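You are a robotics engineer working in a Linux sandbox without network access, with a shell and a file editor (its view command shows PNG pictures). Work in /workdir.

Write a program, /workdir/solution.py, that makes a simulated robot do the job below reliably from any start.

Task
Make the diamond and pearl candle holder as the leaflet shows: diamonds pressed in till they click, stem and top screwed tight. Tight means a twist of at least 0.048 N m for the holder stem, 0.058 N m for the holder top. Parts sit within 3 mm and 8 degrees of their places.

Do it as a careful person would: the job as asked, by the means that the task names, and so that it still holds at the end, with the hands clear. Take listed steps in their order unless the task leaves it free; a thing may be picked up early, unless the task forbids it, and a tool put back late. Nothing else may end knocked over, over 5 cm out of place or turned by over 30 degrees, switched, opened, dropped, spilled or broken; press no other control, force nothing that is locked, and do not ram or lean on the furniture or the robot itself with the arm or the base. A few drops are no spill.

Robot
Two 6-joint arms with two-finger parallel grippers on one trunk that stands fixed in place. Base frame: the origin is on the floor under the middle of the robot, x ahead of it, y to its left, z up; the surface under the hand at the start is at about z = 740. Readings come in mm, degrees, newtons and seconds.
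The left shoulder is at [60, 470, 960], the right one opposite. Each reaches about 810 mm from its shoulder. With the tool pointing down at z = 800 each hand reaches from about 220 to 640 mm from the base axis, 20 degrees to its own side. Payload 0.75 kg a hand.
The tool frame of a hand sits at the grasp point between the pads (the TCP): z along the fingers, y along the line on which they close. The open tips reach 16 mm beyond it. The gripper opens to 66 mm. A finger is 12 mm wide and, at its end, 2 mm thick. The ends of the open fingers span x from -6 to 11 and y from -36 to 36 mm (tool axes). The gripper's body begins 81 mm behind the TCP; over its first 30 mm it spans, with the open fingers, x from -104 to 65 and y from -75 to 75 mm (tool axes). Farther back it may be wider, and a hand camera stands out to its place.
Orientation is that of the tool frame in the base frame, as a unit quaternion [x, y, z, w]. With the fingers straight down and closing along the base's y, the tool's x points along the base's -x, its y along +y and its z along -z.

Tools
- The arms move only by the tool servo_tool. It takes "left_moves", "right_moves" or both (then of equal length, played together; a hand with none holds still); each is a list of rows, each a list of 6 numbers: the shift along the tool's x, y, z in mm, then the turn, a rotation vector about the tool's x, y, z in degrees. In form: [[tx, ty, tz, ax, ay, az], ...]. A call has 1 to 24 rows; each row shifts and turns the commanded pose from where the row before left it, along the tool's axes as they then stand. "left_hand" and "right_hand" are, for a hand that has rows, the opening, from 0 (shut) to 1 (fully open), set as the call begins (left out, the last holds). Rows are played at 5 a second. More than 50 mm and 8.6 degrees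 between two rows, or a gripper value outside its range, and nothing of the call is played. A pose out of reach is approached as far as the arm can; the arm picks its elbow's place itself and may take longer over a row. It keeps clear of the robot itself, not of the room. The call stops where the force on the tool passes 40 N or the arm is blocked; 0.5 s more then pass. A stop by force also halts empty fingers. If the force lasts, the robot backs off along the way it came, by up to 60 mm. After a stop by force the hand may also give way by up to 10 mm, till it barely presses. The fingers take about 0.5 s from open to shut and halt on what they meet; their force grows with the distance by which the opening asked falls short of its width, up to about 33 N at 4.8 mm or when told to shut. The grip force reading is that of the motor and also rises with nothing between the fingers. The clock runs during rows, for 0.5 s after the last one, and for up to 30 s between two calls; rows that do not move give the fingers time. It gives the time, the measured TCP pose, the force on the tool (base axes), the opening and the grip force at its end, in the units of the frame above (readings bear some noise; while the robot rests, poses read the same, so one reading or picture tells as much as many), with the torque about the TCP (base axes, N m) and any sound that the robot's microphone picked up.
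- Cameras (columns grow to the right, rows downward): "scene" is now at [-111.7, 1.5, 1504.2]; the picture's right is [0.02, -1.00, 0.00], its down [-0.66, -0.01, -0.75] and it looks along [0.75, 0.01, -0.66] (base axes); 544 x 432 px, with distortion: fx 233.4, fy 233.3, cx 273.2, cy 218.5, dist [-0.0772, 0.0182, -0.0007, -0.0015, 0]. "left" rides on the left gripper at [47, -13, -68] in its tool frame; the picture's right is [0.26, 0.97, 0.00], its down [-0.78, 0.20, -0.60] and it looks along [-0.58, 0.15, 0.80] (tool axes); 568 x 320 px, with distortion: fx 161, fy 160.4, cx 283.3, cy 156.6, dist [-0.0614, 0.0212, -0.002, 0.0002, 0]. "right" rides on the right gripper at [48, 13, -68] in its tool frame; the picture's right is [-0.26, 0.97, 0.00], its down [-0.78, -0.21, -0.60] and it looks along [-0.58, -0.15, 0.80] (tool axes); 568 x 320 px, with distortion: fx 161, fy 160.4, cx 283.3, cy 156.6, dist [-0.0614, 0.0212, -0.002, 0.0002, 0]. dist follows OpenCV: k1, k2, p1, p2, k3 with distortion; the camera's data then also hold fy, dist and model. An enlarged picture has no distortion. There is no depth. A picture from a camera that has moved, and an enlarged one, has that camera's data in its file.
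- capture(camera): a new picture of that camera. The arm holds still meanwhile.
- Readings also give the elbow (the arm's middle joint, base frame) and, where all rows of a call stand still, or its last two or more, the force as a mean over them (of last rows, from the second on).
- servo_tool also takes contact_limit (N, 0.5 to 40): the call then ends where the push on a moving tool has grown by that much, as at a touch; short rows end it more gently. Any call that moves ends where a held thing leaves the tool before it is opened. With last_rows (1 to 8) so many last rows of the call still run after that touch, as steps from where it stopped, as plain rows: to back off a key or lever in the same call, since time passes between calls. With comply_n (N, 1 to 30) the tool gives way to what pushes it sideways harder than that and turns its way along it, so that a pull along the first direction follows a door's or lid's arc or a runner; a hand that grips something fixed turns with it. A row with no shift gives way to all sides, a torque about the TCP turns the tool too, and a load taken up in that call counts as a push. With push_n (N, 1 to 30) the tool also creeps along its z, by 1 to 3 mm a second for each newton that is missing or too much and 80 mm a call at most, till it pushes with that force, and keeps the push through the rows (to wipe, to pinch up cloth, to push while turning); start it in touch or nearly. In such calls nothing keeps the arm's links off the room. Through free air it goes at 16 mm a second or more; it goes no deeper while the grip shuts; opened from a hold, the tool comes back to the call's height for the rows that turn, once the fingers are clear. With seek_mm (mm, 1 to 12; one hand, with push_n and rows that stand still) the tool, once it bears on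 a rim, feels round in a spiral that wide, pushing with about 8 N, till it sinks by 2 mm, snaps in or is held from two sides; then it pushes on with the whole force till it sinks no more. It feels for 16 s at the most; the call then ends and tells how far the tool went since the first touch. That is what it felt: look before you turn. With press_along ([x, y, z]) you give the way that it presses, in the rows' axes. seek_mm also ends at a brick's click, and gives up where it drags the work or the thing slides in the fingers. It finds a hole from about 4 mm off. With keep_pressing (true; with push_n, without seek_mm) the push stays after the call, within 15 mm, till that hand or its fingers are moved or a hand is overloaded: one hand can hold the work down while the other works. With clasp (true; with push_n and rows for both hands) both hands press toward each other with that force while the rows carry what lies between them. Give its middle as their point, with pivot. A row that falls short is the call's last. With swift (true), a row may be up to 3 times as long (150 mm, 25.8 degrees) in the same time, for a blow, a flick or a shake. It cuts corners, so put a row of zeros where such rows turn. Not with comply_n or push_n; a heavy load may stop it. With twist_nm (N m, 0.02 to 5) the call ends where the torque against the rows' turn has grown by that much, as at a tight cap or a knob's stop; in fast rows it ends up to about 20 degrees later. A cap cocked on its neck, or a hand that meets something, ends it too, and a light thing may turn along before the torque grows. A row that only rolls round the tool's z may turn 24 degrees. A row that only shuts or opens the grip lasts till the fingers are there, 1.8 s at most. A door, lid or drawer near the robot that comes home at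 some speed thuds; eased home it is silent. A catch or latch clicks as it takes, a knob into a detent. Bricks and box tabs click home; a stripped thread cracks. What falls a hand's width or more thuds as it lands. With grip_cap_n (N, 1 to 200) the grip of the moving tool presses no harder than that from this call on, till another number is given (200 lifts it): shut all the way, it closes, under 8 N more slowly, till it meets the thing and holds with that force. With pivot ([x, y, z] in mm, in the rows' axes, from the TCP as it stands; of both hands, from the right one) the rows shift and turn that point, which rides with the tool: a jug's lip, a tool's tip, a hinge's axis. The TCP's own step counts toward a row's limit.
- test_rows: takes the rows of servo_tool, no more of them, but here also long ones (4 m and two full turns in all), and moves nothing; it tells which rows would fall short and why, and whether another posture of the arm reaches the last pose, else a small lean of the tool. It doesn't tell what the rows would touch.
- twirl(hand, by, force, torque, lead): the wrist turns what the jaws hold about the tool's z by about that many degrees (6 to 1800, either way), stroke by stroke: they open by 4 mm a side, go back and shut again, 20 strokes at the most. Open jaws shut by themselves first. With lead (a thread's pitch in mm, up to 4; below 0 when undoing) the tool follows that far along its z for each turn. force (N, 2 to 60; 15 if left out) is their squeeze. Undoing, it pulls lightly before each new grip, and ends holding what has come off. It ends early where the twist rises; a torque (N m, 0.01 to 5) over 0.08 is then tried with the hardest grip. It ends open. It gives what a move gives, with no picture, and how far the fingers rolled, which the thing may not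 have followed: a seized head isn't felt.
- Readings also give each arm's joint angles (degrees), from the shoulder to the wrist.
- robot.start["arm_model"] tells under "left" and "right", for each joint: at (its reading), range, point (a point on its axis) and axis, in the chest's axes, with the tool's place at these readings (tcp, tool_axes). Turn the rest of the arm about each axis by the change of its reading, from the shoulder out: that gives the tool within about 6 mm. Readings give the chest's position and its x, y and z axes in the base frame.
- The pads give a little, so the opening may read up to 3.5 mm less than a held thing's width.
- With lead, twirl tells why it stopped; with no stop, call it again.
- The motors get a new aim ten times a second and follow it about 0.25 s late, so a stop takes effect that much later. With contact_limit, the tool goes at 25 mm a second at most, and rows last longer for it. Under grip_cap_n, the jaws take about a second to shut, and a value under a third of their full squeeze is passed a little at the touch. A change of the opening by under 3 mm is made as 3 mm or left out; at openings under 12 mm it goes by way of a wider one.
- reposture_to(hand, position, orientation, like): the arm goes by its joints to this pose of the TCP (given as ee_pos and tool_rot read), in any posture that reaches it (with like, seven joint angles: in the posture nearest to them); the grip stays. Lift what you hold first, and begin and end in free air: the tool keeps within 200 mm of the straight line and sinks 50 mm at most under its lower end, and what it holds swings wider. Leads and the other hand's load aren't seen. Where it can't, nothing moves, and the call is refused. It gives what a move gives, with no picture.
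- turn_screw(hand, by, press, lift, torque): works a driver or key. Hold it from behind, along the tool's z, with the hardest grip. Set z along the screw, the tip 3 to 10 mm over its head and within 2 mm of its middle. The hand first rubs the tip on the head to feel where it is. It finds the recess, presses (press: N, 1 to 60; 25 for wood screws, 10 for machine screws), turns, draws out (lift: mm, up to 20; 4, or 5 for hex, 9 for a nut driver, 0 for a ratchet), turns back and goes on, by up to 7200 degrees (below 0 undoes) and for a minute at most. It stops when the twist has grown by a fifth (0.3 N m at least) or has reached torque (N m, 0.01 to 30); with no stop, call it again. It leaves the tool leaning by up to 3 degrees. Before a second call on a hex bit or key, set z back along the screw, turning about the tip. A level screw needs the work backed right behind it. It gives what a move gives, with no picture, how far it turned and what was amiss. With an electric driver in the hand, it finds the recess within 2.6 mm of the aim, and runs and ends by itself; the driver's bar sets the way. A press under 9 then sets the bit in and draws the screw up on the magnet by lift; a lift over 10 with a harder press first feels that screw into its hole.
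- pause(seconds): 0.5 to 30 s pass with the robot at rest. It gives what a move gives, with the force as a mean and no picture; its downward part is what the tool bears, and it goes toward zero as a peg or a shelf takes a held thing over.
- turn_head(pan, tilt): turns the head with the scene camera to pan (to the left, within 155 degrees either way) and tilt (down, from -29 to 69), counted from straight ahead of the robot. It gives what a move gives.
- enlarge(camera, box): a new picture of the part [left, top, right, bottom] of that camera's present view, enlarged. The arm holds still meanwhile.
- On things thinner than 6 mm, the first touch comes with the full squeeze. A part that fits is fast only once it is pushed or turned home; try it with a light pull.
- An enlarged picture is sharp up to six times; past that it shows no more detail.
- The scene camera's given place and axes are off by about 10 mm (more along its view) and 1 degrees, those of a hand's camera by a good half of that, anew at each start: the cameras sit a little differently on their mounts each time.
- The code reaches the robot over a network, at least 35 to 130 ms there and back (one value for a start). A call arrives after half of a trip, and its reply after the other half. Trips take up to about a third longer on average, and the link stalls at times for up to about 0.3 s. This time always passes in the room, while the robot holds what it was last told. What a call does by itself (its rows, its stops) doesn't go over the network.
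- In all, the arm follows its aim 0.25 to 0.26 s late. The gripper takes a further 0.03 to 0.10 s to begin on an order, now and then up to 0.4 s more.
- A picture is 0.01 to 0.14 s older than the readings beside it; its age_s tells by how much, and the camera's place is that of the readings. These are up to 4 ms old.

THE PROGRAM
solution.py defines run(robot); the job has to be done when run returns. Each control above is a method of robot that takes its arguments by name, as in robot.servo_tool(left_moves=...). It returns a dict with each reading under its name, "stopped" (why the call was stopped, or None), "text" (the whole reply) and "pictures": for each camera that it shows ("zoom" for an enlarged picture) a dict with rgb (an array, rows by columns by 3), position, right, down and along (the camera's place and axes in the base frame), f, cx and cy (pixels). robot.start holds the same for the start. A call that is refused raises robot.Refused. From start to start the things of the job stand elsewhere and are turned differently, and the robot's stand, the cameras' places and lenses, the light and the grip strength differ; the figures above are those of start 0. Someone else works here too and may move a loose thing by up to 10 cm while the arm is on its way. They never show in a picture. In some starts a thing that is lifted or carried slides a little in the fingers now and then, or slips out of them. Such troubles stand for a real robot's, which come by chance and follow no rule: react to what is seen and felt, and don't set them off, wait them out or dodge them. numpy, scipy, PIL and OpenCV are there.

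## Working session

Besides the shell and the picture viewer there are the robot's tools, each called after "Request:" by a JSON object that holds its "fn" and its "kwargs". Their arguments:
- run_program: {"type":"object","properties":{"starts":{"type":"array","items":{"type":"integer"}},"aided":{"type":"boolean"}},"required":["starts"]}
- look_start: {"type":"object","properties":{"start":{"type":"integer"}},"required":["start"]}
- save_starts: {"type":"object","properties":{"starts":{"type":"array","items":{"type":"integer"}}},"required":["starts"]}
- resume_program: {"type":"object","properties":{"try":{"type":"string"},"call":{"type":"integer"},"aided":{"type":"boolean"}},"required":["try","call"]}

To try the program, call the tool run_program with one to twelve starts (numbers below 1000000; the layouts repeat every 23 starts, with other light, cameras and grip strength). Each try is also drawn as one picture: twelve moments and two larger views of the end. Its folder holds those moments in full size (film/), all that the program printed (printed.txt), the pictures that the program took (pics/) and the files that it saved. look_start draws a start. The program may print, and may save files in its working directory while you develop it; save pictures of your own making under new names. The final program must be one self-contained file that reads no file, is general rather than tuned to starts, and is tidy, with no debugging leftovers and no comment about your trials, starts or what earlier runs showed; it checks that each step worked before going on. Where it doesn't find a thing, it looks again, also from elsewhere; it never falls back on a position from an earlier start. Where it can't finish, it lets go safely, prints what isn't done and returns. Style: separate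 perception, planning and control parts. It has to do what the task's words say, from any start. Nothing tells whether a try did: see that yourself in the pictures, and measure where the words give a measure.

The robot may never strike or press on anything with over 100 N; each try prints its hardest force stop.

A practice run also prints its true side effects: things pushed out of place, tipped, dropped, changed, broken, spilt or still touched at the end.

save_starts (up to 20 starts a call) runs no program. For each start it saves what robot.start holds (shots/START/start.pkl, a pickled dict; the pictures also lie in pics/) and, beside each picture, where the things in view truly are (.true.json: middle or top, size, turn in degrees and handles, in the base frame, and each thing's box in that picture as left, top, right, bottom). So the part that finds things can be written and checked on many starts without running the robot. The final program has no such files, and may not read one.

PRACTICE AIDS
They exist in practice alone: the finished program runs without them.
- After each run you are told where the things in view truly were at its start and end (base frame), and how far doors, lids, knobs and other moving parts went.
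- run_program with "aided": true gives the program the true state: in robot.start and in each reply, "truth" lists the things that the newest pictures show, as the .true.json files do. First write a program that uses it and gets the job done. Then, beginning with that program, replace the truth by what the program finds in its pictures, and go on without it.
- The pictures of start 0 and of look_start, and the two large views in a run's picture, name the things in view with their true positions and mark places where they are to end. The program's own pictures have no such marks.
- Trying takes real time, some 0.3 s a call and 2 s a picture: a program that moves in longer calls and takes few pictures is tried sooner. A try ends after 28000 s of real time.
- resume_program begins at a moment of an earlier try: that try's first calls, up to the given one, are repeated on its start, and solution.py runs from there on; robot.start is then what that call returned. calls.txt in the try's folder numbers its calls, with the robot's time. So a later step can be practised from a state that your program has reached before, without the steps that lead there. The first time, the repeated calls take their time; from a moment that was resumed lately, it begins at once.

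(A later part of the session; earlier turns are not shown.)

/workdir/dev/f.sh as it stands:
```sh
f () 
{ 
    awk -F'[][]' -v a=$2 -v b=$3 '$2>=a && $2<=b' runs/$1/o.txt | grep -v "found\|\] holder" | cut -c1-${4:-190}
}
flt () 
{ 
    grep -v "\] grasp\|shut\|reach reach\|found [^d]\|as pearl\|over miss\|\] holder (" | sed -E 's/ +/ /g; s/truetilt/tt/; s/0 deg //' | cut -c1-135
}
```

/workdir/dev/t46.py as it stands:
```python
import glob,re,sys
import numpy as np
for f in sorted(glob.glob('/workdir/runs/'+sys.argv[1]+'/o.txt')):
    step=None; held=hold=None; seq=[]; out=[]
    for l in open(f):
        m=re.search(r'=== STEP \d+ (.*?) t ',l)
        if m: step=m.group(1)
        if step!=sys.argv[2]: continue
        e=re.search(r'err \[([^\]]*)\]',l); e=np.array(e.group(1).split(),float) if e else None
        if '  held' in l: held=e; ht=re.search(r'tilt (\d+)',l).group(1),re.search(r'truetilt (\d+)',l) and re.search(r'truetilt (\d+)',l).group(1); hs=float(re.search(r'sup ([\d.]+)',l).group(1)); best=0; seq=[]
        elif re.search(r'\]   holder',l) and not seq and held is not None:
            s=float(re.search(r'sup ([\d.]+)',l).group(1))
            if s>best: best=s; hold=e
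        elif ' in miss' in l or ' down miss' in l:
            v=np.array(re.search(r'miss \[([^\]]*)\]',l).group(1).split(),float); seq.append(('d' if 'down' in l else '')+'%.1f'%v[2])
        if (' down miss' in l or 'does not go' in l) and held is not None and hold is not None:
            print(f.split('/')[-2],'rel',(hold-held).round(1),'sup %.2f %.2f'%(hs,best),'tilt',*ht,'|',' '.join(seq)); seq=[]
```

```bash
cd /workdir && python3 dev/t46.py '0[34]*' 'holder top'; echo; python3 dev/t46.py '0[34]*' 'holder stem'; . dev/f.sh; grep -n "STEP\|DROP\|TROUBLE" runs/040_start29/o.txt | cut -c1-150 | head -40
```

```text
036_start10 rel [-2.3  0.   0.1] sup 0.57 0.60 tilt 1 1 | -1.0 -4.9 d-0.0
036_start4 rel [ 2.3 -2.1  1.3] sup 0.64 0.50 tilt 0 0 | -2.1 -5.2 d-0.1
036_start5 rel [-0.2  0.2  1.8] sup 0.70 0.87 tilt 0 0 | -2.0 -4.9 d0.3
036_start6 rel [ 1.  -0.3 -0.2] sup 0.61 0.57 tilt 0 1 | -1.8 -4.5 d-0.1
036_start8 rel [-1.  -0.7  0.8] sup 0.63 0.69 tilt 1 1 | -1.5 -5.2 d0.0
037_start12 rel [-1.9 -0.7 -0.8] sup 0.68 0.61 tilt 1 1 | 0.2 -4.8 d0.1
037_start13 rel [-0.2 -0.1  0.7] sup 0.63 0.61 tilt 0 0 | -0.9 -5.1 d-0.3
037_start14 rel [-1.8 -0.4 -0.8] sup 0.57 0.60 tilt 1 0 | 0.4 -2.6 -5.0 d0.1
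037_start15 rel [-0.7  0.9 -1.2] sup 0.65 0.48 tilt 1 0 | 0.9 -4.8 d0.4
037_start16 rel [ 0.5 -0.8  1.6] sup 0.68 0.66 tilt 1 0 | -1.6 -4.9 d-0.0
037_start18 rel [ 0.2 -0.3 -0.3] sup 0.61 0.62 tilt 0 0 | -0.7 -4.8 d0.3
037_start19 rel [ 0.4 -0.2 -0.4] sup 0.66 0.65 tilt 0 0 | -0.3 -4.8 d0.4
039_start11 rel [1.4 1.3 0.4] sup 0.63 0.75 tilt 1 1 | -1.4 -4.8 d0.4
039_start17 rel [ 0.7 -0.3  0.1] sup 0.62 0.58 tilt 1 1 | -0.3 -4.6 d0.1
039_start23 rel [ 0.6 -0.6 -1.4] sup 0.52 0.62 tilt 5 2 | 1.0 -5.4 d-0.3
039_start24 rel [-1.1  0.  -0. ] sup 0.59 0.69 tilt 2 1 | -0.6 -5.2 d0.2
039_start28 rel [-0.2  0.4 -1.9] sup 0.63 0.60 tilt 0 1 | 0.6 -5.0 d0.1
039_start7 rel [0.6 0.6 0.8] sup 0.49 0.64 tilt 1 1 | -0.3 -5.2 d-0.0
039_start9 rel [ 0.2 -0.8  1.3] sup 0.61 0.76 tilt 1 1 | -1.9 -4.6 d-0.6
040_start23 rel [ -4.9  -2.9 -16.3] sup 0.32 0.50 tilt 18 5 | 1.2 1.4 1.5 1.4 1.4 1.0 1.1 1.4
040_start25 rel [-0.4 -0.2  0.9] sup 0.69 0.70 tilt 1 1 | -1.5 -5.0 d-0.1
040_start26 rel [-0.5  0.5  0.1] sup 0.54 0.70 tilt 1 1 | -1.3 -4.9 d-0.6
040_start28 rel [-0.2 -0.1 -0.5] sup 0.64 0.65 tilt 0 0 | -0.7 -5.0 d0.2
040_start29 rel [ 0.8 -2.   0.3] sup 0.58 0.44 tilt 1 1 | -2.0 -0.1 -0.1 -0.3 -1.2 -1.1 -1.2 -5.2 d-6.0
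040_start31 rel [-0.5 -0.8 -0.4] sup 0.62 0.63 tilt 3 2 | -0.6 -5.2 d-0.2

035_start1 rel [ 1.5 -1.  -2. ] sup 0.83 0.70 tilt 1 0 | -1.9 1.9 2.1 1.9
036_start10 rel [1.9 0.1 1. ] sup 0.66 0.62 tilt 1 0 | -0.5 -4.2 d-0.2
036_start11 rel [ 0.5  0.3 -0.4] sup 0.84 0.60 tilt 0 0 | -0.3 -4.0 d-0.1
036_start4 rel [-1.5 -1.4  0.9] sup 0.84 0.64 tilt 0 0 | -0.2 -4.0 d-0.1
036_start5 rel [ 0.3 -0.2  0.4] sup 0.85 0.59 tilt 1 0 | 0.3 -4.3 d-0.3
036_start6 rel [-0.3 -0.2  1.1] sup 0.86 0.69 tilt 0 0 | -1.1 -3.3 d0.6
036_start7 rel [-0.1 -0.1  1.9] sup 0.88 0.65 tilt 0 0 | -2.4 -4.4 d-0.5
036_start8 rel [1.  0.9 0.7] sup 0.90 0.66 tilt 1 1 | -1.2 -3.8 d0.2
036_start9 rel [ 0.6 -0.7 -1.1] sup 0.76 0.73 tilt 1 0 | 1.2 -4.0 d-0.1
037_start12 rel [-0.8 -0.4  2. ] sup 0.84 0.68 tilt 0 0 | -2.4 -4.4 d-0.4
037_start13 rel [-2.1 -0.4  2. ] sup 0.67 0.45 tilt 2 1 | -2.5 -0.5 -0.9 -0.8 -1.0 -1.0
037_start13 rel [-0.9  1.5  1.5] sup 0.61 0.48 tilt 3 3 | -2.8 -3.9 d-0.5
037_start14 rel [-0.2 -0.3  0.6] sup 0.82 0.64 tilt 0 0 | -0.8 -3.9 d-0.0
037_start15 rel [ 2.  -0.8  2.9] sup 0.67 0.47 tilt 0 0 | -1.9 -3.8 d0.2
037_start16 rel [-1.   0.3 -1.7] sup 0.87 0.67 tilt 0 1 | 0.3 -3.6 d-0.1
037_start18 rel [ 0.1 -0.5 -0.7] sup 0.81 0.62 tilt 0 0 | 0.2 -3.9 d-0.0
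037_start19 rel [-1.2 -0.9  2.1] sup 0.92 0.71 tilt 0 0 | -2.7 -4.3 d-0.7
039_start11 rel [ 1.1  0.4 -0.3] sup 0.81 0.68 tilt 0 0 | -0.0 -4.1 d-0.2
039_start17 rel [-1.1 -0.5  0.4] sup 0.85 0.61 tilt 1 1 | -1.2 -3.8 d0.2
039_start23 rel [-1.   0.9  3. ] sup 0.81 0.58 tilt 2 0 | -3.5 -5.2 d-1.4
039_start24 rel [2.9 0.4 0.7] sup 0.64 0.45 tilt 40 40 | -0.1 -4.2 d-0.3
039_start26 rel [ 0.7  1.  -1.1] sup 0.71 0.42 tilt 41 40 | -0.2 -3.9 d-0.1
039_start28 rel [ 0.2 -0.2 -2.7] sup 0.62 0.64 tilt 2 3 | 2.9 -0.3 -0.3 -3.7 d-3.6
039_start28 rel [0.8 0.4 1.4] sup 0.69 0.48 tilt 3 2 | -0.4 -0.1 -0.1 -0.3 -0.8 -4.5 d-3.6
039_start28 rel [-0.8 -0.4 -1.1] sup 0.82 0.54 tilt 24 23 | 0.2 -4.2 d-0.2
039_start7 rel [-0.5 -0.3  2.4] sup 0.89 0.62 tilt 1 1 | -3.0 -5.1 d-1.1
039_start9 rel [ 0.2 -0.8 -1.6] sup 0.75 0.76 tilt 1 1 | 1.4 -3.6 d0.4
040_start23 rel [-0.1  0.   2.6] sup 0.84 0.72 tilt 0 0 | -2.9 -4.9 d-0.9
040_start25 rel [ 0.3 -0.6  0.7] sup 0.91 0.65 tilt 1 1 | -0.5 -3.9 d0.1
040_start26 rel [1.6 1.6 0.5] sup 0.54 0.52 tilt 42 41 | 0.1 -4.1 d-0.2
040_start27 rel [-0.4 -0.7  2.4] sup 0.52 0.39 tilt 40 44 | -0.9 -0.5 -0.5 -0.4 -1.1 -5.5 d-3.4
040_start28 rel [-1.  -0.4 -2.8] sup 0.62 0.68 tilt 1 0 | 3.3 -3.9 d0.1
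040_start29 rel [-1.  -0.6  0. ] sup 0.81 0.71 tilt 0 0 | -0.1 -3.9 d0.1
040_start30 rel [-2.4  0.3  0. ] sup 0.79 0.72 tilt 1 2 | -0.5 -3.5 d-0.0
040_start31 rel [0.7 0.9 2.5] sup 0.87 0.69 tilt 0 0 | -2.3 -4.2 d-0.3
1:[0] === STEP 1 diamond t 0 cpu 0 wall 0
54:[108] DROP diamond at [460.96 271.31 759.79]
55:[110] TROUBLE lifting the diamond: the held thing has left the tool 
85:[164] === STEP 2 diamond t 293 cpu 36 wall 323
119:[222] === STEP 3 diamond t 398 cpu 57 wall 454
155:[278] === STEP 4 diamond t 499 cpu 75 wall 587
183:[317] === STEP 5 diamond t 560 cpu 89 wall 668
215:[373] === STEP 6 diamond t 655 cpu 107 wall 774
250:[428] === STEP 7 holder stem t 759 cpu 125 wall 906
298:[546] === STEP 8 white pearl t 976 cpu 141 wall 1190
318:[582] === STEP 9 pink pearl t 1031 cpu 152 wall 1256
332:[609] DROP pink pearl at [343.61 -15.42 852.28]
333:[611] TROUBLE bringing the pink pearl to its place: the held thing has left the tool 
342:[627] === STEP 10 white pearl t 1099 cpu 170 wall 1340
360:[669] === STEP 11 holder top t 1162 cpu 182 wall 1415
391:[764] TROUBLE the holder is no longer where it was 
400:[787] TROUBLE the holder is no longer where it was 
409:[811] TROUBLE the holder is no longer where it was 
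418:[835] TROUBLE the holder is no longer where it was 
427:[859] TROUBLE the holder is no longer where it was 
436:[883] TROUBLE the holder is no longer where it was 
442:[900] TROUBLE the holder is no longer where it was 
448:[916] TROUBLE the holder is no longer where it was 
457:[939] TROUBLE the holder is no longer where it was 
466:[963] TROUBLE the holder is no longer where it was 
475:[987] TROUBLE the holder is no longer where it was 
484:[1011] TROUBLE the holder is no longer where it was 
493:[1035] TROUBLE the holder is no longer where it was 
502:[1059] TROUBLE the holder is no longer where it was 
```

```bash
cd /workdir && . dev/f.sh; f 040_start29 680 790 | flt; echo; grep -n "STEP 7" runs/040_start27/o.txt runs/039_start28/o.txt runs/037_start13/o.txt
```

```text
[683] inspect holder top sup 0.73 n 1408 at [ 571.5 -225.1 775.2] tilt 0 moved [ 0.2 -0.6 -0.4] err [-3.5 -3.1 -0.8] tt 0
[685] confirm sup 0.61 n 704 at [ 572. -224.9 774.6] tilt 0 moved [ 0.5 0.2 -0.6] err [-3. -2.9 -1.4] tt 0
[691] held sup 0.58 n 567 at [ 282.9 -102.8 809.4] tilt 1 moved [ 0.2 -0.1 -0.1] 1 deg err [-2.1 -2.8 -1.6] tt 1
[693] holder sup 0.44 n 362 at [342.7 -16.8 738.7] tilt 0 moved [ 0.3 -1.7 -1.3] err [-1.3 -4.8 -1.3] tt 0 yawerr 0
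[701] in miss [ 1.2 1.9 -2. ] F [3.4, 5.7, 10.8] gap 45.4 
[708] in miss [-0.3 2.9 -0.1] F [3.3, 5.0, 12.2] gap 45.2 
[711] in miss [ 1.5 2.3 -0.1] F [2.5, 4.3, 12.7] gap 45.2 
[720] in miss [ 0.9 1.5 -0.3] F [0.6, 2.5, 11.4] gap 45.2 
[729] in miss [ 0.4 2.9 -1.2] F [4.0, 6.0, 12.2] gap 45.0 
[738] in miss [ 0.8 1.8 -1.1] F [-1.8, -3.8, 9.9] gap 45.0 
[747] in miss [ 0.2 1.3 -1.2] F [-0.2, 0.0, 11.0] gap 45.0 
[754] in miss [ 1.1 -0. -5.2] F [1.1, 1.6, 3.0] gap 45.0 
[755] down miss [-0.8 -2. -6. ] F [-2.7, -2.7, 5.8] gap 45.0 
[761] holder sup 0.32 n 1565 at [343. -16.4 736.8] tilt 1 moved [ 0.3 0.4 -1.9] 1 deg err [-1. -4.3 -3.2] tt 0 yawerr 0
[763] holder aside [-20. 0. 30.] sup 0.28 n 1569 at [339.6 -14.6 740.9] tilt 1 moved [-3.1 2.3 2.2] 1 deg err [-4.3 -2.5 0.9] tt 0 yawe
[764] TROUBLE the holder is no longer where it was 
[777] holder sup 0.35 n 1559 at [342.2 -16.4 737.9] tilt 0 moved [ 0.3 -1.5 -2.1] err [-1.9 -4.4 -2.1] tt 0 yawerr 0
[779] holder aside [-20. 0. 30.] sup 0.30 n 1520 at [342.7 -15.9 738.1] tilt 0 moved [ 0.8 -1.1 -1.9] err [-1.3 -3.9 -1.9] tt 0 yawerr 
[781] sits sup 0.10 n 704 at [340.7 -16.1 852.4] tilt 1 moved [-0.7 -0.2 -3.2] 1 deg err [-69.3 292.9 87.4] tt 96
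[784] holder sup 0.32 n 1381 at [342.1 -15.6 736.7] tilt 1 moved [-0.1 0.8 -1.2] 1 deg err [-1.9 -3.5 -3.3] tt 0 yawerr -0
[786] holder aside [-20. 0. 30.] sup 0.26 n 1132 at [342.2 -15.8 737. ] tilt 1 moved [ 0.1 0.6 -0.9] 1 deg err [-1.7 -3.7 -3. ] tt 0 ya
[787] TROUBLE the holder is no longer where it was 

runs/040_start27/o.txt:241:[408] === STEP 7 holder stem t 800 cpu 170 wall 959
runs/039_start28/o.txt:216:[361] === STEP 7 holder stem t 639 cpu 98 wall 662
runs/037_start13/o.txt:228:[387] === STEP 7 holder stem t 713 cpu 120 wall 660
```

```bash
cd /workdir && cat src/45_grasps.py
```

```text
# ======================================================================================
# Planning: how to take a part, and how to put it down or in
# ======================================================================================

SITE = np.array([335.0, 0.0, TABLE])  # where both hands can work on the holder from straight above
HOVER = 14.0  # how far over the holder a part waits while the holder is measured
STRADDLE = 13.0  # an opening with which the fingers' ends sit on either side of a diamond's crown
STROKE = 310.0  # degrees that the wrist turns a screwed part at a time


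def stroke_cost(arm, T, back, gap, solids):
    """What speaks against a tool pose that is reached in a straight line from `back`."""
    q, before = (posture(arm.kinematics, end, BARELY) for end in (T, shifted(T, back)))
    if q is None or before is None or np.abs(q - before).max() > 45:
        return math.inf
    spheres = hand_spheres(arm.side, round(gap))
    room = math.inf
    for share in (0, 0.15, 0.4, 1):
        room = min(room, clearance(spheres, shifted(T, back * share), solids))
        if room < -0.5:
            return math.inf
    margin = arm.kinematics.margin(q)
    excess = [arm.kinematics.stretch(T) - 545, 32 - q[4], 60 - 4 * q[4], 20 - margin, 60 - 12 * margin]
    return 6 * max(3 - room, 0) ** 2 + 0.4 * np.maximum(excess, 0).sum() + 0.03 * effort(q, arm.read_joints)


def carrying_poses(held, position, tilt):
    """Tool poses, all round, that have a held part at some place with its axis tilted by that much."""
    axis = heading(0, tilt)
    R = turn_onto(held.axis, axis)
    if tilt > 0:
        R = max((rotation(axis * roll) @ R for roll in range(0, 360, 3)), key=lambda R: -R[2, 2])
    turned = [rotation(Z * azimuth) @ R for azimuth in range(0, 360, 10)]
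    return [pose(R, position - R @ held.position) for R in turned]


def release_gap(kind, gap=0.0):
    return min(max(kind.width + (8 if kind.ball else 11), gap + 6), OPENING)


def mountable(held, spare=4.0):
    """Whether a part lies in the fingers so that it can be mounted as it is."""
    return angle_between(held.axis, -Z) <= held.kind.slant + spare and abs(held.axis[1]) < 0.3


def plan_mount(arm, held, seats, scene):
    """The cost, and the seat and tool pose, of the best way to bring a held part to one of some seats."""
    options = []
    for seat in seats:
        nearness = 0.15 * (700 - np.linalg.norm(scene.place(seat) - arm.kinematics.shoulder))
        options += [(nearness, (seat, T)) for T in carrying_poses(held, scene.place(seat) + Z * seat.proud, 0)]
    solids, gap = scene.solids(), release_gap(held.kind)
    return cheapest(options, lambda way: stroke_cost(arm, way[1], Z * (way[0].entry + HOVER), gap, solids))


def upright_over(tool, held, position):
    """The nearest tool pose that has a held part upright at some place."""
    R = turn_onto(tool[:3, :3] @ held.axis, Z) @ tool[:3, :3]
    return pose(R, position - R @ held.position)


def plan_showing(arm, T, scene):
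    """A posture, like the tool pose T and near it, in which the camera sees the held part against bare table."""
    held, solids = arm.held, scene.solids()
    sight = unit(T[:3, :3] @ (held.position - arm.calibration.mount(arm.side)[:3, 3]))
    upward = turn_onto(sight, heading(azimuth_of(sight), max(angle_between(sight, Z), 135)))
    R, sight = upward @ T[:3, :3], upward @ sight
    spots = box(range(240, 600, 20), arm.sign * np.arange(-140, 520, 20), (TABLE + 5,))
    lack = np.maximum(1.8 * held.kind.radius + 25 - scene.room(spots), 0)
    spheres, options = arm.spheres(arm.gap), []
    for height in held.kind.radius + np.array([30, 65, 110]):
        for place, cost in zip(spots + sight * height / sight[2] - R @ held.position, 8 * lack + 0.5 * height):
            options.append((cost + 0.3 * np.linalg.norm(place - T[:3, 3]), pose(R, place)))

    def extra(shown):
        free = posture(arm.kinematics, shown, 3.0) is not None and clearance(spheres, shown, solids) > 15
        return 0.0 if free else math.inf

    shown = cheapest(options, extra)[1]
    return None if shown is None else posture(arm.kinematics, shown, 3.0)


def plan_sighting(arm, T, scene, avoid):
    """A short straight shift from the tool pose T, unlike those in `avoid`, that brings the foot into full view."""
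    marks = transform(scene.foot.T, np.vstack([circle(50, 6, 24), circle(RING, 18, 12)]))
    spheres, solids = arm.spheres(arm.gap), scene.solids()
    room = min(clearance(spheres, T, solids), 8) - 1

    def extra(shift):
        view = arm.outlook(shifted(T, shift))
        screens = arm.held.moved(view.hand).solids() if arm.held else []
        seen = view.contains(view.project(marks)) & ~view.covered(marks) & ~blocked(view.eye, marks, screens)
        free = not shift.any() or posture(arm.kinematics, view.hand, BARELY) is not None and all(
            clearance(spheres, shifted(T, shift * share), solids) > room for share in (0.15, 0.3, 0.6, 1))
        return 400 * max(0.55 - seen.mean(), 0) if free else math.inf

    shifts = [shift for shift in box(grid(80, 20), grid(80, 20), (0, 30, 60))
              if all(math.dist(shift, other) > 35 for other in avoid)]
    return cheapest([(0.6 * np.linalg.norm(shift), shift) for shift in shifts], extra)[1]


def plan_press(arm, point, solids):
    """The cost and tool pose of the best way to set the nearly shut fingers' ends about a point."""
    options = [(tilt, pose(R, point - R @ FINGERTIPS)) for tilt in (0, 10) for R in tool_orientations((tilt,), 20)]
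    return cheapest(options, lambda T: stroke_cost(arm, shifted(T, Z * 4), Z * 18, STRADDLE, solids), 10)


def wound_back(arm, position, local):
    """The upright tool pose, its wrist wound back for a stroke, that has a point of the tool at some place."""
    q = arm.kinematics.solve(pose(DOWNWARD, position - DOWNWARD @ local))
    R = DOWNWARD @ rotation(Z * (0 if q is None else -STROKE / 2 - q[5] * arm.kinematics.signs[5]))
    return pose(R, position - R @ local)


def between_diamonds(arm, scene, seat):
    """The tool pose that holds the stem's collar with each finger's back to a diamond, where there is most room."""
    local, place = THREADS[STEM].tightening, scene.place(seat)
    R = wound_back(arm, place, local)[:3, :3]
    R = R @ rotation(Z * ((azimuth_of(R[:, 1]) - azimuth_of(scene.foot.T[:3, 0])) % 60))
    return pose(R, place - R @ local)


def free_spots(arm, scene, without=()):
    """Some free places on the table at which a hand can lean every way."""
    spots = box(range(300, 490, 30), arm.sign * np.arange(110, 530, 30), (TABLE + 10,))
    room = scene.room(spots, without)
    reach = np.linalg.norm((spots - arm.kinematics.shoulder)[:, :2], axis=1)
    crowded = np.maximum(170 - np.linalg.norm(spots - scene.foot.position, axis=1), 0)
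    cost = 3 * np.maximum(75 - room, 0) + np.abs(reach - 410) + crowded + 1000 * (room < 40)
    return [spots[k] * [1, 1, 0] + Z * TABLE for k in np.argsort(cost)[:3]]


def plan_set_down(arm, held, rest, spots, solids):
    """The cost and tool pose of the best way to leave a held part on the table in one of its rests."""
    kind, options = held.kind, []
    for miss in (0, 8, -8, 16) if kind.ball else (0, 6):
        tilt = abs(rest + miss)
        for rank, spot in enumerate(spots):
            poses = carrying_poses(held, spot + Z * (kind.height(tilt) + 0.8), tilt)
            lean = angle_between(poses[0][:3, 2], -Z)
            if clearance(hand_spheres(arm.side, round(release_gap(kind))), poses[0], []) > 0.5:
                options += [(1.5 * abs(miss) + 6 * rank + max(lean - 30, 0), T) for T in poses]

    def extra(T):
        cost = stroke_cost(arm, T, Z * 35, release_gap(kind), solids)
        if rest and cost < math.inf:
            part = held.moved(T)
            across = unit(np.cross(Z, part.axis))
            z = rotation(across * 40) @ -Z
            again = pose(np.c_[np.cross(-across, z), -across, z], part.position - 10 * z)
            cost += min(stroke_cost(arm, again, Z * 35, kind.width + 10, solids), 60)
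        return cost

    return cheapest(options, extra, 20)


def plan_rest(arm, held, spots, solids):
    """The cost and tool pose of the set-down that leaves a held part nearest to upright."""
    for rank, rest in enumerate(held.kind.rests):
        cost, T = plan_set_down(arm, held, rest, spots, solids)
        if T is not None:
            return 150 * (rank + 1) + cost / 2, T
    return math.inf, None


def plan_release(arm, spots, solids):
    """A tool pose in which the held part, however it lies in the fingers, is as near the table as it gets."""
    gap, options = release_gap(arm.held.kind, arm.gap), []
    spheres = np.vstack([hand_spheres(arm.side, round(gap)) + [0, 0, 0, 1], arm.held.spheres()])
    for R in tool_orientations((0, 15, 30), 30):
        height = TABLE + 0.8 - clearance(spheres, pose(R, Z * TABLE), [])
        for rank, spot in enumerate(spots):
            T = pose(R, (*(spot - R @ arm.held.position)[:2], height))
            options.append((6 * rank + 5 * (arm.held.moved(T).lowest() - TABLE), T))
    return cheapest(options, lambda T: stroke_cost(arm, T, Z * 35, gap, solids), 20)[1]


def upright_in_hand(held):
    """The same part, with its axis turned toward the wrist if either end will do."""
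    flip = held.kind.two_ended and held.axis[2] > 0
    return Part(held.kind, held.T @ pose(rotation(X * 180))) if flip else held


@dataclass
class Grasp:
    tool: np.ndarray
    back: np.ndarray  # from there to where the approach begins
    held: Part  # in the tool's frame
    gap: float


def leaning(y, pitches):
    """Pairs of a pitch and a tool orientation that closes along y, pitched about y from the most upright one."""
    down = unit(y * y[2] - Z)
    for pitch in pitches:
        for z in [rotation(y * way * pitch) @ down for way in (1, -1)] if pitch else [down]:
            yield pitch, np.c_[np.cross(y, z), y, z]


def grasp_options(part):
    """Pairs of a cost and a grasp: the fingers close square to the axis, or on a ball in any direction."""
    kind = part.kind
    level = unit(np.cross(Z, part.axis) + 1e-9 * X)
    closings = [(0, rotation(part.axis * turn) @ level) for turn in range(0, 360, 10)]
    if kind.ball:
        closings += [(40, y) for y in map(heading, range(0, 360, 15)) if abs(y @ part.axis) > 0.25]
    top = part.outline()[:, 2].max()
    for oblique, y in closings:
        for pitch, R in leaning(y, (0, 8, 15, 20, 25, 30, 35, 39, 42, 45, 48, 51) if abs(y[2]) < 0.45 else ()):
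            for rank, (height, depth) in enumerate(kind.grips):
                T = pose(R, transform(part.T, Z * height) - R @ [PAD_MIDDLE, 0, depth])
                back = unit(Z - y * y[2]) * max(top - T[2, 3] + TIP + 10, 30)
                cost = oblique + 40 * abs(y[2]) + 0.1 * pitch + 0.7 * max(pitch - 30, 0) + 5 * rank
                held = upright_in_hand(part.moved(inverse(T)))
                for narrow, margin in enumerate((14, 8)):
                    yield cost + 8 * narrow, Grasp(T, back, held, min(kind.width + margin, OPENING))


def plan_grasp(arm, part, scene):
    """The cost of the best grasp, counting what has to follow it, and that grasp."""
    kind, others, own = part.kind, scene.solids([part]), part.solids()
    spots, known = free_spots(arm, scene, [part])[:1], {}

    def sequel(held):
        cost = plan_mount(arm, held, scene.free_seats(kind)[:2], scene)[0] if mountable(held, 0) else math.inf
        return cost / 4 if cost < math.inf else plan_rest(arm, held, spots, others)[0]

    def least(held):
        """What follows costs at least this. A diamond's peg is in sight where it points toward the camera."""
        slant = angle_between(held.axis, -Z)
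        if slant <= kind.slant:
            return 0.0, 0.6 * angle_between(held.axis, -heading(0, 20) if kind is DIAMOND else -Z)
        return 150.0 * (1 + sum(slant > rest + 66 for rest in kind.rests)), 0.0

    def extra(grasp):
        cost = stroke_cost(arm, grasp.tool, grasp.back, grasp.gap, others + own)
        if cost == math.inf or clearance(hand_spheres(arm.side, round(kind.width + 2)), grasp.tool, own) < -1.5:
            return math.inf
        key = tuple(np.rint(np.r_[grasp.held.axis * 25, grasp.held.position]))
        if key not in known:
            known[key] = sequel(grasp.held)
        return cost + max(known[key] - least(grasp.held)[0], 0) + 80 * scene.misses_like(grasp.tool)

    return cheapest([(cost + sum(least(grasp.held)), grasp) for cost, grasp in grasp_options(part)], extra, 15)


def plan_any_grasp(arm, part, scene):
    """The cost of the roomiest grasp on a part that is hemmed in or far off, and that grasp."""
    kind, solids, options = part.kind, scene.solids([part], padding=0.0), []
    outward, outline = azimuth_of(part.position - arm.kinematics.shoulder), part.outline() - part.position
    grips = {(height * (not kind.ball), depth) for height, _ in kind.grips for depth in (9, 12.5)}
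    leans = [turn_onto(Z, heading(outward + turn, 180 - tilt))
             for tilt in range(0, 60, 4) for turn in (range(-70, 71, 10) if tilt else (0,))]
    for R in [lean @ rotation(Z * spin) for lean in leans for spin in range(0, 360, 15)]:
        across, oblique = outline @ R[:, 1], abs(part.axis @ R[:, 1]) * (not kind.ball)
        gap = np.ptp(across) + 6
        for height, depth in grips if gap <= OPENING and oblique < 0.25 else ():
            middle = [PAD_MIDDLE, height * part.axis @ R[:, 1] - (across.max() + across.min()) / 2, depth]
            T = pose(R, transform(part.T, Z * height) - R @ middle)
            if posture(arm.kinematics, T, BARELY) is not None:
                room = clearance(hand_spheres(arm.side, round(gap)), T, solids)
                cost = 20 * max(4 - room, 0) + 4 * (gap - kind.width) + depth + 80 * scene.misses_like(T)
                held, backs = upright_in_hand(part.moved(inverse(T))), np.array([Z, -R[:, 2]]) * (kind.radius + 20)
                options += [(cost, Grasp(T, back, held, gap)) for back in backs if room > -0.5]
    return cheapest(options, lambda grasp: stroke_cost(arm, grasp.tool, grasp.back, grasp.gap, solids), 15)


def settled(held):
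    """How a part lies once the fingers have shut on it: between them, and square to them."""
    pads = np.array([PAD_MIDDLE, 0, 9])
    grip = held.position + held.axis * ((pads - held.position) @ held.axis) * (not held.kind.ball)
    turn = turn_onto(held.axis, unit(held.axis * [1, 0, 1])) if abs(held.axis[1]) < 0.25 else np.eye(3)
    return held.moved(pose(turn, grip * [1, 0, 1] - turn @ grip))


def remoteness(points, shoulder):
    """How far places on the table are from the farther of the two shoulders."""
    return np.hypot(points[..., 0] - shoulder[0], np.abs(points[..., 1]) + abs(shoulder[1]))


def workable(points, shoulder):
    return (remoteness(points, shoulder) < 578) & (points[..., 0] > 285)


def plan_slide(arm, scene):
    """Places of the foot, a few millimetres apart, along the freest way over the table to the work site."""
    start, shoulder = scene.foot.position, arm.kinematics.shoulder
    sites = SITE + box(range(-30, 16, 15), range(-30, 31, 10), (0,))
    sites = sites[remoteness(sites, shoulder) < 570]
    far = np.maximum(remoteness(sites, shoulder) - 548, 0)
    crowded = np.maximum(FOOT.radius + 25 - scene.room(sites + Z * 5, [scene.foot]), 0)
    site = sites[np.argmin(2 * crowded + far + 0.2 * np.linalg.norm(sites - SITE, axis=1))]
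    across, steps = unit(np.cross(Z, site - start)), np.linspace(0, 1, 16)[:, None]
    corners = [start + (site - start) * share + across * side for share in (0.2, 0.5, 0.8) for side in grid(120, 10)]
    routes = np.array([np.vstack([start + (c - start) * steps, c + (site - c) * steps[1:]]) for c in corners])
    cost = 0.02 * np.linalg.norm(np.diff(routes, axis=1), axis=2).sum(1)
    reach = np.linalg.norm(routes - shoulder, axis=2)
    cost += 20 * (reach.max(1) - reach[:, [0, -1]].max(1))
    for solid in scene.solids([scene.foot]):
        room = solid.distance(routes.reshape(-1, 3) + Z * 5).reshape(reach.shape) - FOOT.radius
        cost += (1 if solid.round else 20) * np.maximum(np.minimum(room[:, 0], 6) - room.min(1), 0)
    corner = corners[np.argmin(cost)]
    legs = [np.linspace(a, b, math.ceil(np.linalg.norm(b - a) / 8) + 1)[1:] for a, b in ((start, corner), (corner, site))]
    return np.vstack(legs)


def sliding_poses(arm, T, start, places):
    """The tool poses that take the foot to some places, turning it as the arm's waist turns."""
    shoulder = arm.kinematics.shoulder
    turns = [rotation(Z * (azimuth_of(place - shoulder) - azimuth_of(start - shoulder))) for place in places]
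    return [pose(R, place - R @ start) @ T for R, place in zip(turns, places)]


def plan_tow(arm, places, scene):
    """The best grasp on a socket, or on the diamond in it, by which to slide the foot through some places."""
    foot, options, others, solids = scene.foot, [], scene.solids([scene.foot]), scene.solids()
    for seat in DIAMOND_SEATS:
        kind, lift, depth = (DIAMOND, 0.8, 9) if seat in scene.mounted else (FOOT, -12, 12.5)
        handle = scene.place(seat) + Z * lift
        behind = (foot.position - handle) @ unit(places[-1] - foot.position)
        for y in map(heading, range(0, 360, 10)):
            for pitch, R in leaning(y, (0, 15, 25, 35, 42, 48)):
                T = pose(R, handle - R @ [PAD_MIDDLE, 0, depth])
                held = Part(kind, inverse(T) @ pose(position=handle))
                options.append((0.3 * behind + 0.3 * pitch, Grasp(T, Z * 35, held, kind.width + 9)))

    def extra(grasp):
        cost = stroke_cost(arm, grasp.tool, grasp.back, grasp.gap, solids)
        for T in sliding_poses(arm, grasp.tool, foot.position, places[::-4]) if cost < math.inf else ():
            if posture(arm.kinematics, T, BARELY) is None:
                return math.inf
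            cost += 2 * max(3 - clearance(hand_spheres(arm.side, round(grasp.gap)), T, others), 0)
        return cost

    return cheapest(options, extra, 10)
```

```bash
cd /workdir; . dev/f.sh; f 040_start27 408 520 | flt | head -50; echo; f 039_start28 361 520 | flt | head -60
```

```text
 [515.09 -17.79 740.67]
 [468.11 -13.15 740.5 ]
 [421.13 -8.51 740.32]
[408] === STEP 7 holder stem t 800 cpu 170 wall 959
[423] inspect holder stem sup 0.78 n 615 at [623.7 172.1 794. ] tilt 0 moved [-1.5 1.8 2.2] 1 deg err [-3.3 1.1 1. ] tt 0
[425] confirm sup 0.89 n 290 at [623.9 172. 794.4] tilt 0 moved [ 0.2 -0.1 0.3] err [-3.1 1. 1.4] tt 0
[430] DROP holder stem at [424.05 137.98 819.07]
[432] TROUBLE moving the left arm: the held thing has left the tool 
[450] onholder holder stem sup 0.37 n 455 at [355. -17.5 754.9] tilt 106 moved [0. 0. 0.] err [ -67. -101.5 7.9] tt 94
[456] inspect holder stem sup 0.56 n 456 at [415.9 84.5 745.4] tilt 96 moved [ 7.5 2. -9.8] 9 deg err [-6.1 0.5 -1.6] tt 94
[460] inspect holder stem sup 0.56 n 533 at [417.5 84.8 746.6] tilt 96 moved [1.6 0.3 1.2] err [-4.5 0.8 -0.4] tt 94
[462] confirm sup 0.65 n 289 at [417.5 84.5 746.4] tilt 96 moved [ 1.6 -0. 1. ] err [-4.5 0.5 -0.6] tt 94
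[468] held sup 0.60 n 188 at [364.4 103.9 819.6] tilt 96 moved [ 1. 0.2 -1.2] 1 deg err [-3.6 -0.1 0.6] tt 94
[472] reach putting the holder stem down [ 0.05 0.17 -0.02] None
[479] inspect holder stem sup 0.50 n 581 at [388.9 230. 747.2] tilt 94 moved [-1.2 -0.1 -5.1] 6 deg err [-4.1 0. 0.2] tt 94
[483] inspect holder stem sup 0.56 n 511 at [389.3 230.1 748. ] tilt 93 moved [0.5 0.1 0.8] 1 deg err [-3.7 0.1 1. ] tt 94
[485] confirm sup 0.49 n 291 at [388.8 230.8 747.7] tilt 95 moved [-0.5 0.7 -0.3] 1 deg err [-4.2 0.8 0.7] tt 94
[493] held sup 0.52 n 235 at [318.8 212.4 817.8] tilt 40 moved [0.6 0.1 0.6] 2 deg err [-3.2 1.4 -0.2] tt 44
[495] holder sup 0.39 n 371 at [349.4 -8.5 742.2] tilt 1 moved [0.2 0.1 2.2] 1 deg err [-3.6 0.7 2.2] tt 0 yawerr -0
[497] holder aside [ 0. 40. 30.] sup 0.36 n 430 at [349.2 -8.4 742.6] tilt 1 moved [0. 0.2 2.6] 1 deg err [-3.8 0.7 2.6] tt 0 yawerr -0
[501] in miss [-0.4 -1.6 -0.9] F [-6.8, 7.3, 6.7] gap 6.7 
[506] in miss [-0.2 -1.3 -0.5] F [-7.0, 6.8, 8.7] gap 6.7 
[515] in miss [-1.7 -2.1 -0.5] F [-7.9, 6.7, 8.9] gap 6.7 

 [474.24 27.55 740.58]
 [427.83 18.37 740.39]
 [381.41 9.18 740.19]
[361] === STEP 7 holder stem t 639 cpu 98 wall 662
[376] inspect holder stem sup 0.80 n 615 at [575.6 222.4 793.3] tilt 0 moved [-1.9 -1.1 1.5] err [0.6 2.4 0.3] tt 0
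[378] confirm sup 0.83 n 307 at [575.5 222.2 793.2] tilt 0 moved [-0.1 -0.2 -0.1] 1 deg err [0.5 2.2 0.2] tt 0
[382] DROP holder stem at [576.16 222.7 809.31]
[384] TROUBLE lifting the holder stem: the held thing has left the tool 
[399] held sup 0.62 n 256 at [357.4 145.8 804. ] tilt 2 moved [ 2.7 -0.2 16.1] 2 deg err [1.4 0.8 3. ] tt 3
[401] holder sup 0.64 n 573 at [348.5 4.5 740.3] tilt 1 moved [-0.6 -2.2 0.3] 1 deg err [1.6 0.6 0.3] tt 0 yawerr 0
[408] in miss [ 2.7 -3.8 2.9] F [3.7, -5.4, 13.6] gap 6.8 
[417] in miss [ 2.4 -1.1 -0.3] F [-1.7, 0.9, 9.9] gap 6.8 
[420] in miss [ 2.5 -1.3 -0.3] F [-5.4, 9.2, 4.8] gap 6.8 
[423] in miss [-1. 0.1 -3.7] F [-1.4, 3.5, 3.8] gap 6.8 
[424] down miss [-0.8 -0.1 -3.6] F [1.8, -2.6, 7.7] gap 6.8 
[430] holder sup 0.36 n 893 at [348.2 4.2 739.7] tilt 1 moved [-0.3 -0.3 -0.6] 1 deg err [ 1.3 0.3 -0.3] tt 0 yawerr 0
[432] holder aside [-20. 0. 30.] sup 0.33 n 896 at [348.5 3.8 740.6] tilt 0 moved [ 0. -0.8 0.3] 1 deg err [ 1.6 -0.2 0.6] tt 0 yawerr 
[434] sits sup 0.22 n 308 at [348.6 5.3 795.3] tilt 0 moved [ 0.1 0.6 -2.4] 1 deg err [ 7.6 -3.7 0.3] tt 6
[436] holder sup 0.46 n 881 at [348.3 5.1 739.6] tilt 1 moved [ 0. 0.9 -0.1] 1 deg err [ 1.4 1.1 -0.4] tt 0 yawerr 0
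[437] sits sup 0.37 n 309 at [347.4 6.2 804.4] tilt 2 moved [-1.6 1.1 6.8] 1 deg err [ 6.4 -2.8 9.4] tt 6
[439] holder sup 0.31 n 902 at [348.5 4.7 740.2] tilt 1 moved [ 0.2 -0.4 0.6] 1 deg err [1.4 0.8 0.2] tt 0 yawerr 0
[441] holder aside [-20. 0. 30.] sup 0.36 n 934 at [349. 1.2 736.7] tilt 1 moved [ 0.7 -3.9 -2.9] 1 deg err [ 1.9 -2.7 -3.3] tt 0 yawer
[443] sits sup 0.17 n 308 at [350.1 1.8 792.4] tilt 1 moved [ 1.3 -0.1 -2.3] err [ 9.1 -7.2 -2.6] tt 6
[443] TROUBLE the holder stem is not in its place 
[459] inspect holder stem sup 0.24 n 283 at [556.7 -80.8 774. ] tilt 103 moved [ 20.8 -21.3 18.7] 32 deg err [215.7 -89.8 -21. ] tt 6
[463] inspect holder stem sup 0.26 n 432 at [565. -76.9 773.7] tilt 106 moved [ 8.3 4. -0.3] 19 deg err [224. -85.9 -21.3] tt 6
[469] onholder holder stem sup 0.73 n 616 at [342.4 9.1 795.6] tilt 6 moved [0. 0. 0.] err [1.4 0.1 0.6] tt 6
[473] inspect holder stem sup 0.50 n 614 at [339.7 9.9 795.6] tilt 2 moved [-2.7 0.7 -0.1] 6 deg err [-1.3 0.9 0.6] tt 6
[477] inspect holder stem sup 0.55 n 616 at [341.2 9.6 795.8] tilt 4 moved [ 1.5 -0.3 0.2] 3 deg err [0.2 0.6 0.8] tt 6
[479] confirm sup 0.33 n 308 at [343.2 9. 796.2] tilt 5 moved [ 2. -0.6 0.4] 1 deg err [ 2.2 -0. 1.2] tt 6
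[485] held sup 0.69 n 237 at [293.8 193.4 816.7] tilt 3 moved [ 0. -0.1 2.9] 3 deg err [ 0.8 -0.6 -1.3] tt 2
[487] holder sup 0.48 n 572 at [346.7 9.6 740.1] tilt 1 moved [-2.3 2.8 0.1] 1 deg err [ 1.6 -0.2 0.1] tt 0 yawerr 1
[496] in miss [ 0.2 -1.6 -0.4] F [-5.0, 7.0, 6.0] gap 6.8 
[499] in miss [ 1. -2.3 -0.1] F [-4.3, 7.5, 7.7] gap 6.8 
[508] in miss [-0.5 -3.2 -0.1] F [1.4, -2.4, 9.6] gap 6.8 
[515] in miss [ 0.6 -2.6 -0.3] F [0.4, 1.0, 9.3] gap 6.8 
[518] in miss [ 1.5 -2.9 -0.8] F [1.2, -2.9, 10.3] gap 6.8 
```

```bash
cd /workdir; grep -l "seek_mm" -r dev src 2>/dev/null; grep -l "seek_mm" runs/*/calls.txt 2>/dev/null | head
```

```text
dev/e11.py
```

```bash
cd /workdir && for k in diamond 'white pearl' 'pink pearl' 'pearl band' candle; do echo "== $k"; python3 dev/t46.py '0[34]*' "$k" > /tmp/k.txt; wc -l < /tmp/k.txt; awk -F'|' '{n=split($2,a," "); if (n>2 || $2 !~ /d/) print}' /tmp/k.txt | cut -c1-130; done
```

```text
== diamond
201
034_start0 rel [ 1.1 -0.9 -1. ] sup 0.79 0.60 tilt 9 10 | -2.1 -1.8 0.3 -2.8
034_start3 rel [-0.3  0.9 -1. ] sup 0.78 0.51 tilt 4 0 | 1.1 1.1 1.2 1.2
036_start5 rel [-1.7 -2.7 -2.3] sup 0.72 0.32 tilt 23 21 | 2.6 2.7 2.5 2.6 2.6
036_start9 rel [ 1.1  0.2 -0.9] sup 0.75 0.53 tilt 13 14 | 0.7 -2.3 d-1.7
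039_start23 rel [ 0.4 -1.2  0.1] sup 0.63 0.43 tilt 17 18 | 0.7 0.7 0.4 0.5 -0.4 0.5 0.0
039_start23 rel [ 0.6 -0.9 -0.1] sup 0.76 0.43 tilt 17 19 | 0.5 0.7 0.6 0.7 0.7 -0.0 0.7
039_start23 rel [ 1.1 -1.3 -0.1] sup 0.72 0.47 tilt 14 15 | 3.8 2.4 5.2 0.9 0.8 2.6 0.8
039_start23 rel [ 0.6 -0.4 -0.7] sup 0.72 0.49 tilt 14 16 | 0.9 7.5 0.7 7.1 1.0 0.9 1.0
039_start23 rel [ 1.8 -0.1 -0.7] sup 0.68 0.59 tilt 6 7 | 2.6 0.5 1.0 2.8 1.0 1.1 2.9
039_start23 rel [-0.4 -1.  -0.4] sup 0.67 0.56 tilt 7 7 | 0.4 1.2 -0.2 0.8 0.8 -0.2 3.4
040_start29 rel [ 0.4 -0.5  0. ] sup 0.53 0.49 tilt 5 4 | -0.3 -7.0 d-2.0
== white pearl
65
037_start12 rel [ 0.9 -1.  -0.3] sup 0.87 0.53 tilt 1 1 | -1.8 -7.4 d-0.0
037_start16 rel [ 0.5 -0.8  0.4] sup 0.93 0.57 tilt 0 0 | -2.3 -2.5 -5.9 d0.8
039_start17 rel [ 1.2 -0.7 -2. ] sup 0.91 0.54 tilt 1 0 | -1.2 -5.7 d1.5
039_start28 rel [ 0.5 -0.4  1. ] sup 0.56 0.54 tilt 14 116 | 0.9 1.0 0.9 0.9 1.0 0.8 0.3
039_start28 rel [ 0.7 -2.6  2.5] sup 0.60 0.50 tilt 13 117 | 0.2 -0.3 0.5 -0.3 0.2 1.0 0.2
040_start23 rel [-1.   0.   0.1] sup 0.81 0.50 tilt 6 44 | 0.8 1.0 0.9 0.8 1.1 1.0 0.9
040_start28 rel [-0.1  0.6  0.4] sup 0.51 0.53 tilt 12 114 | 3.1 3.1 3.1 2.8 3.2 2.8 3.1
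040_start28 rel [ 0.6 -0.1  0.2] sup 0.62 0.52 tilt 12 118 | 1.9 1.9 2.0 1.7 1.8 1.8 1.7
== pink pearl
27
039_start24 rel [ 0.1  0.1 -1.3] sup 0.86 0.72 tilt 1 0 | -3.0 -6.0 d0.1
== pearl band
24
== candle
24
037_start15 rel [-0.6 -0.6 -1. ] sup 0.72 0.60 tilt 1 1 | -3.2 -6.8 d0.4
```

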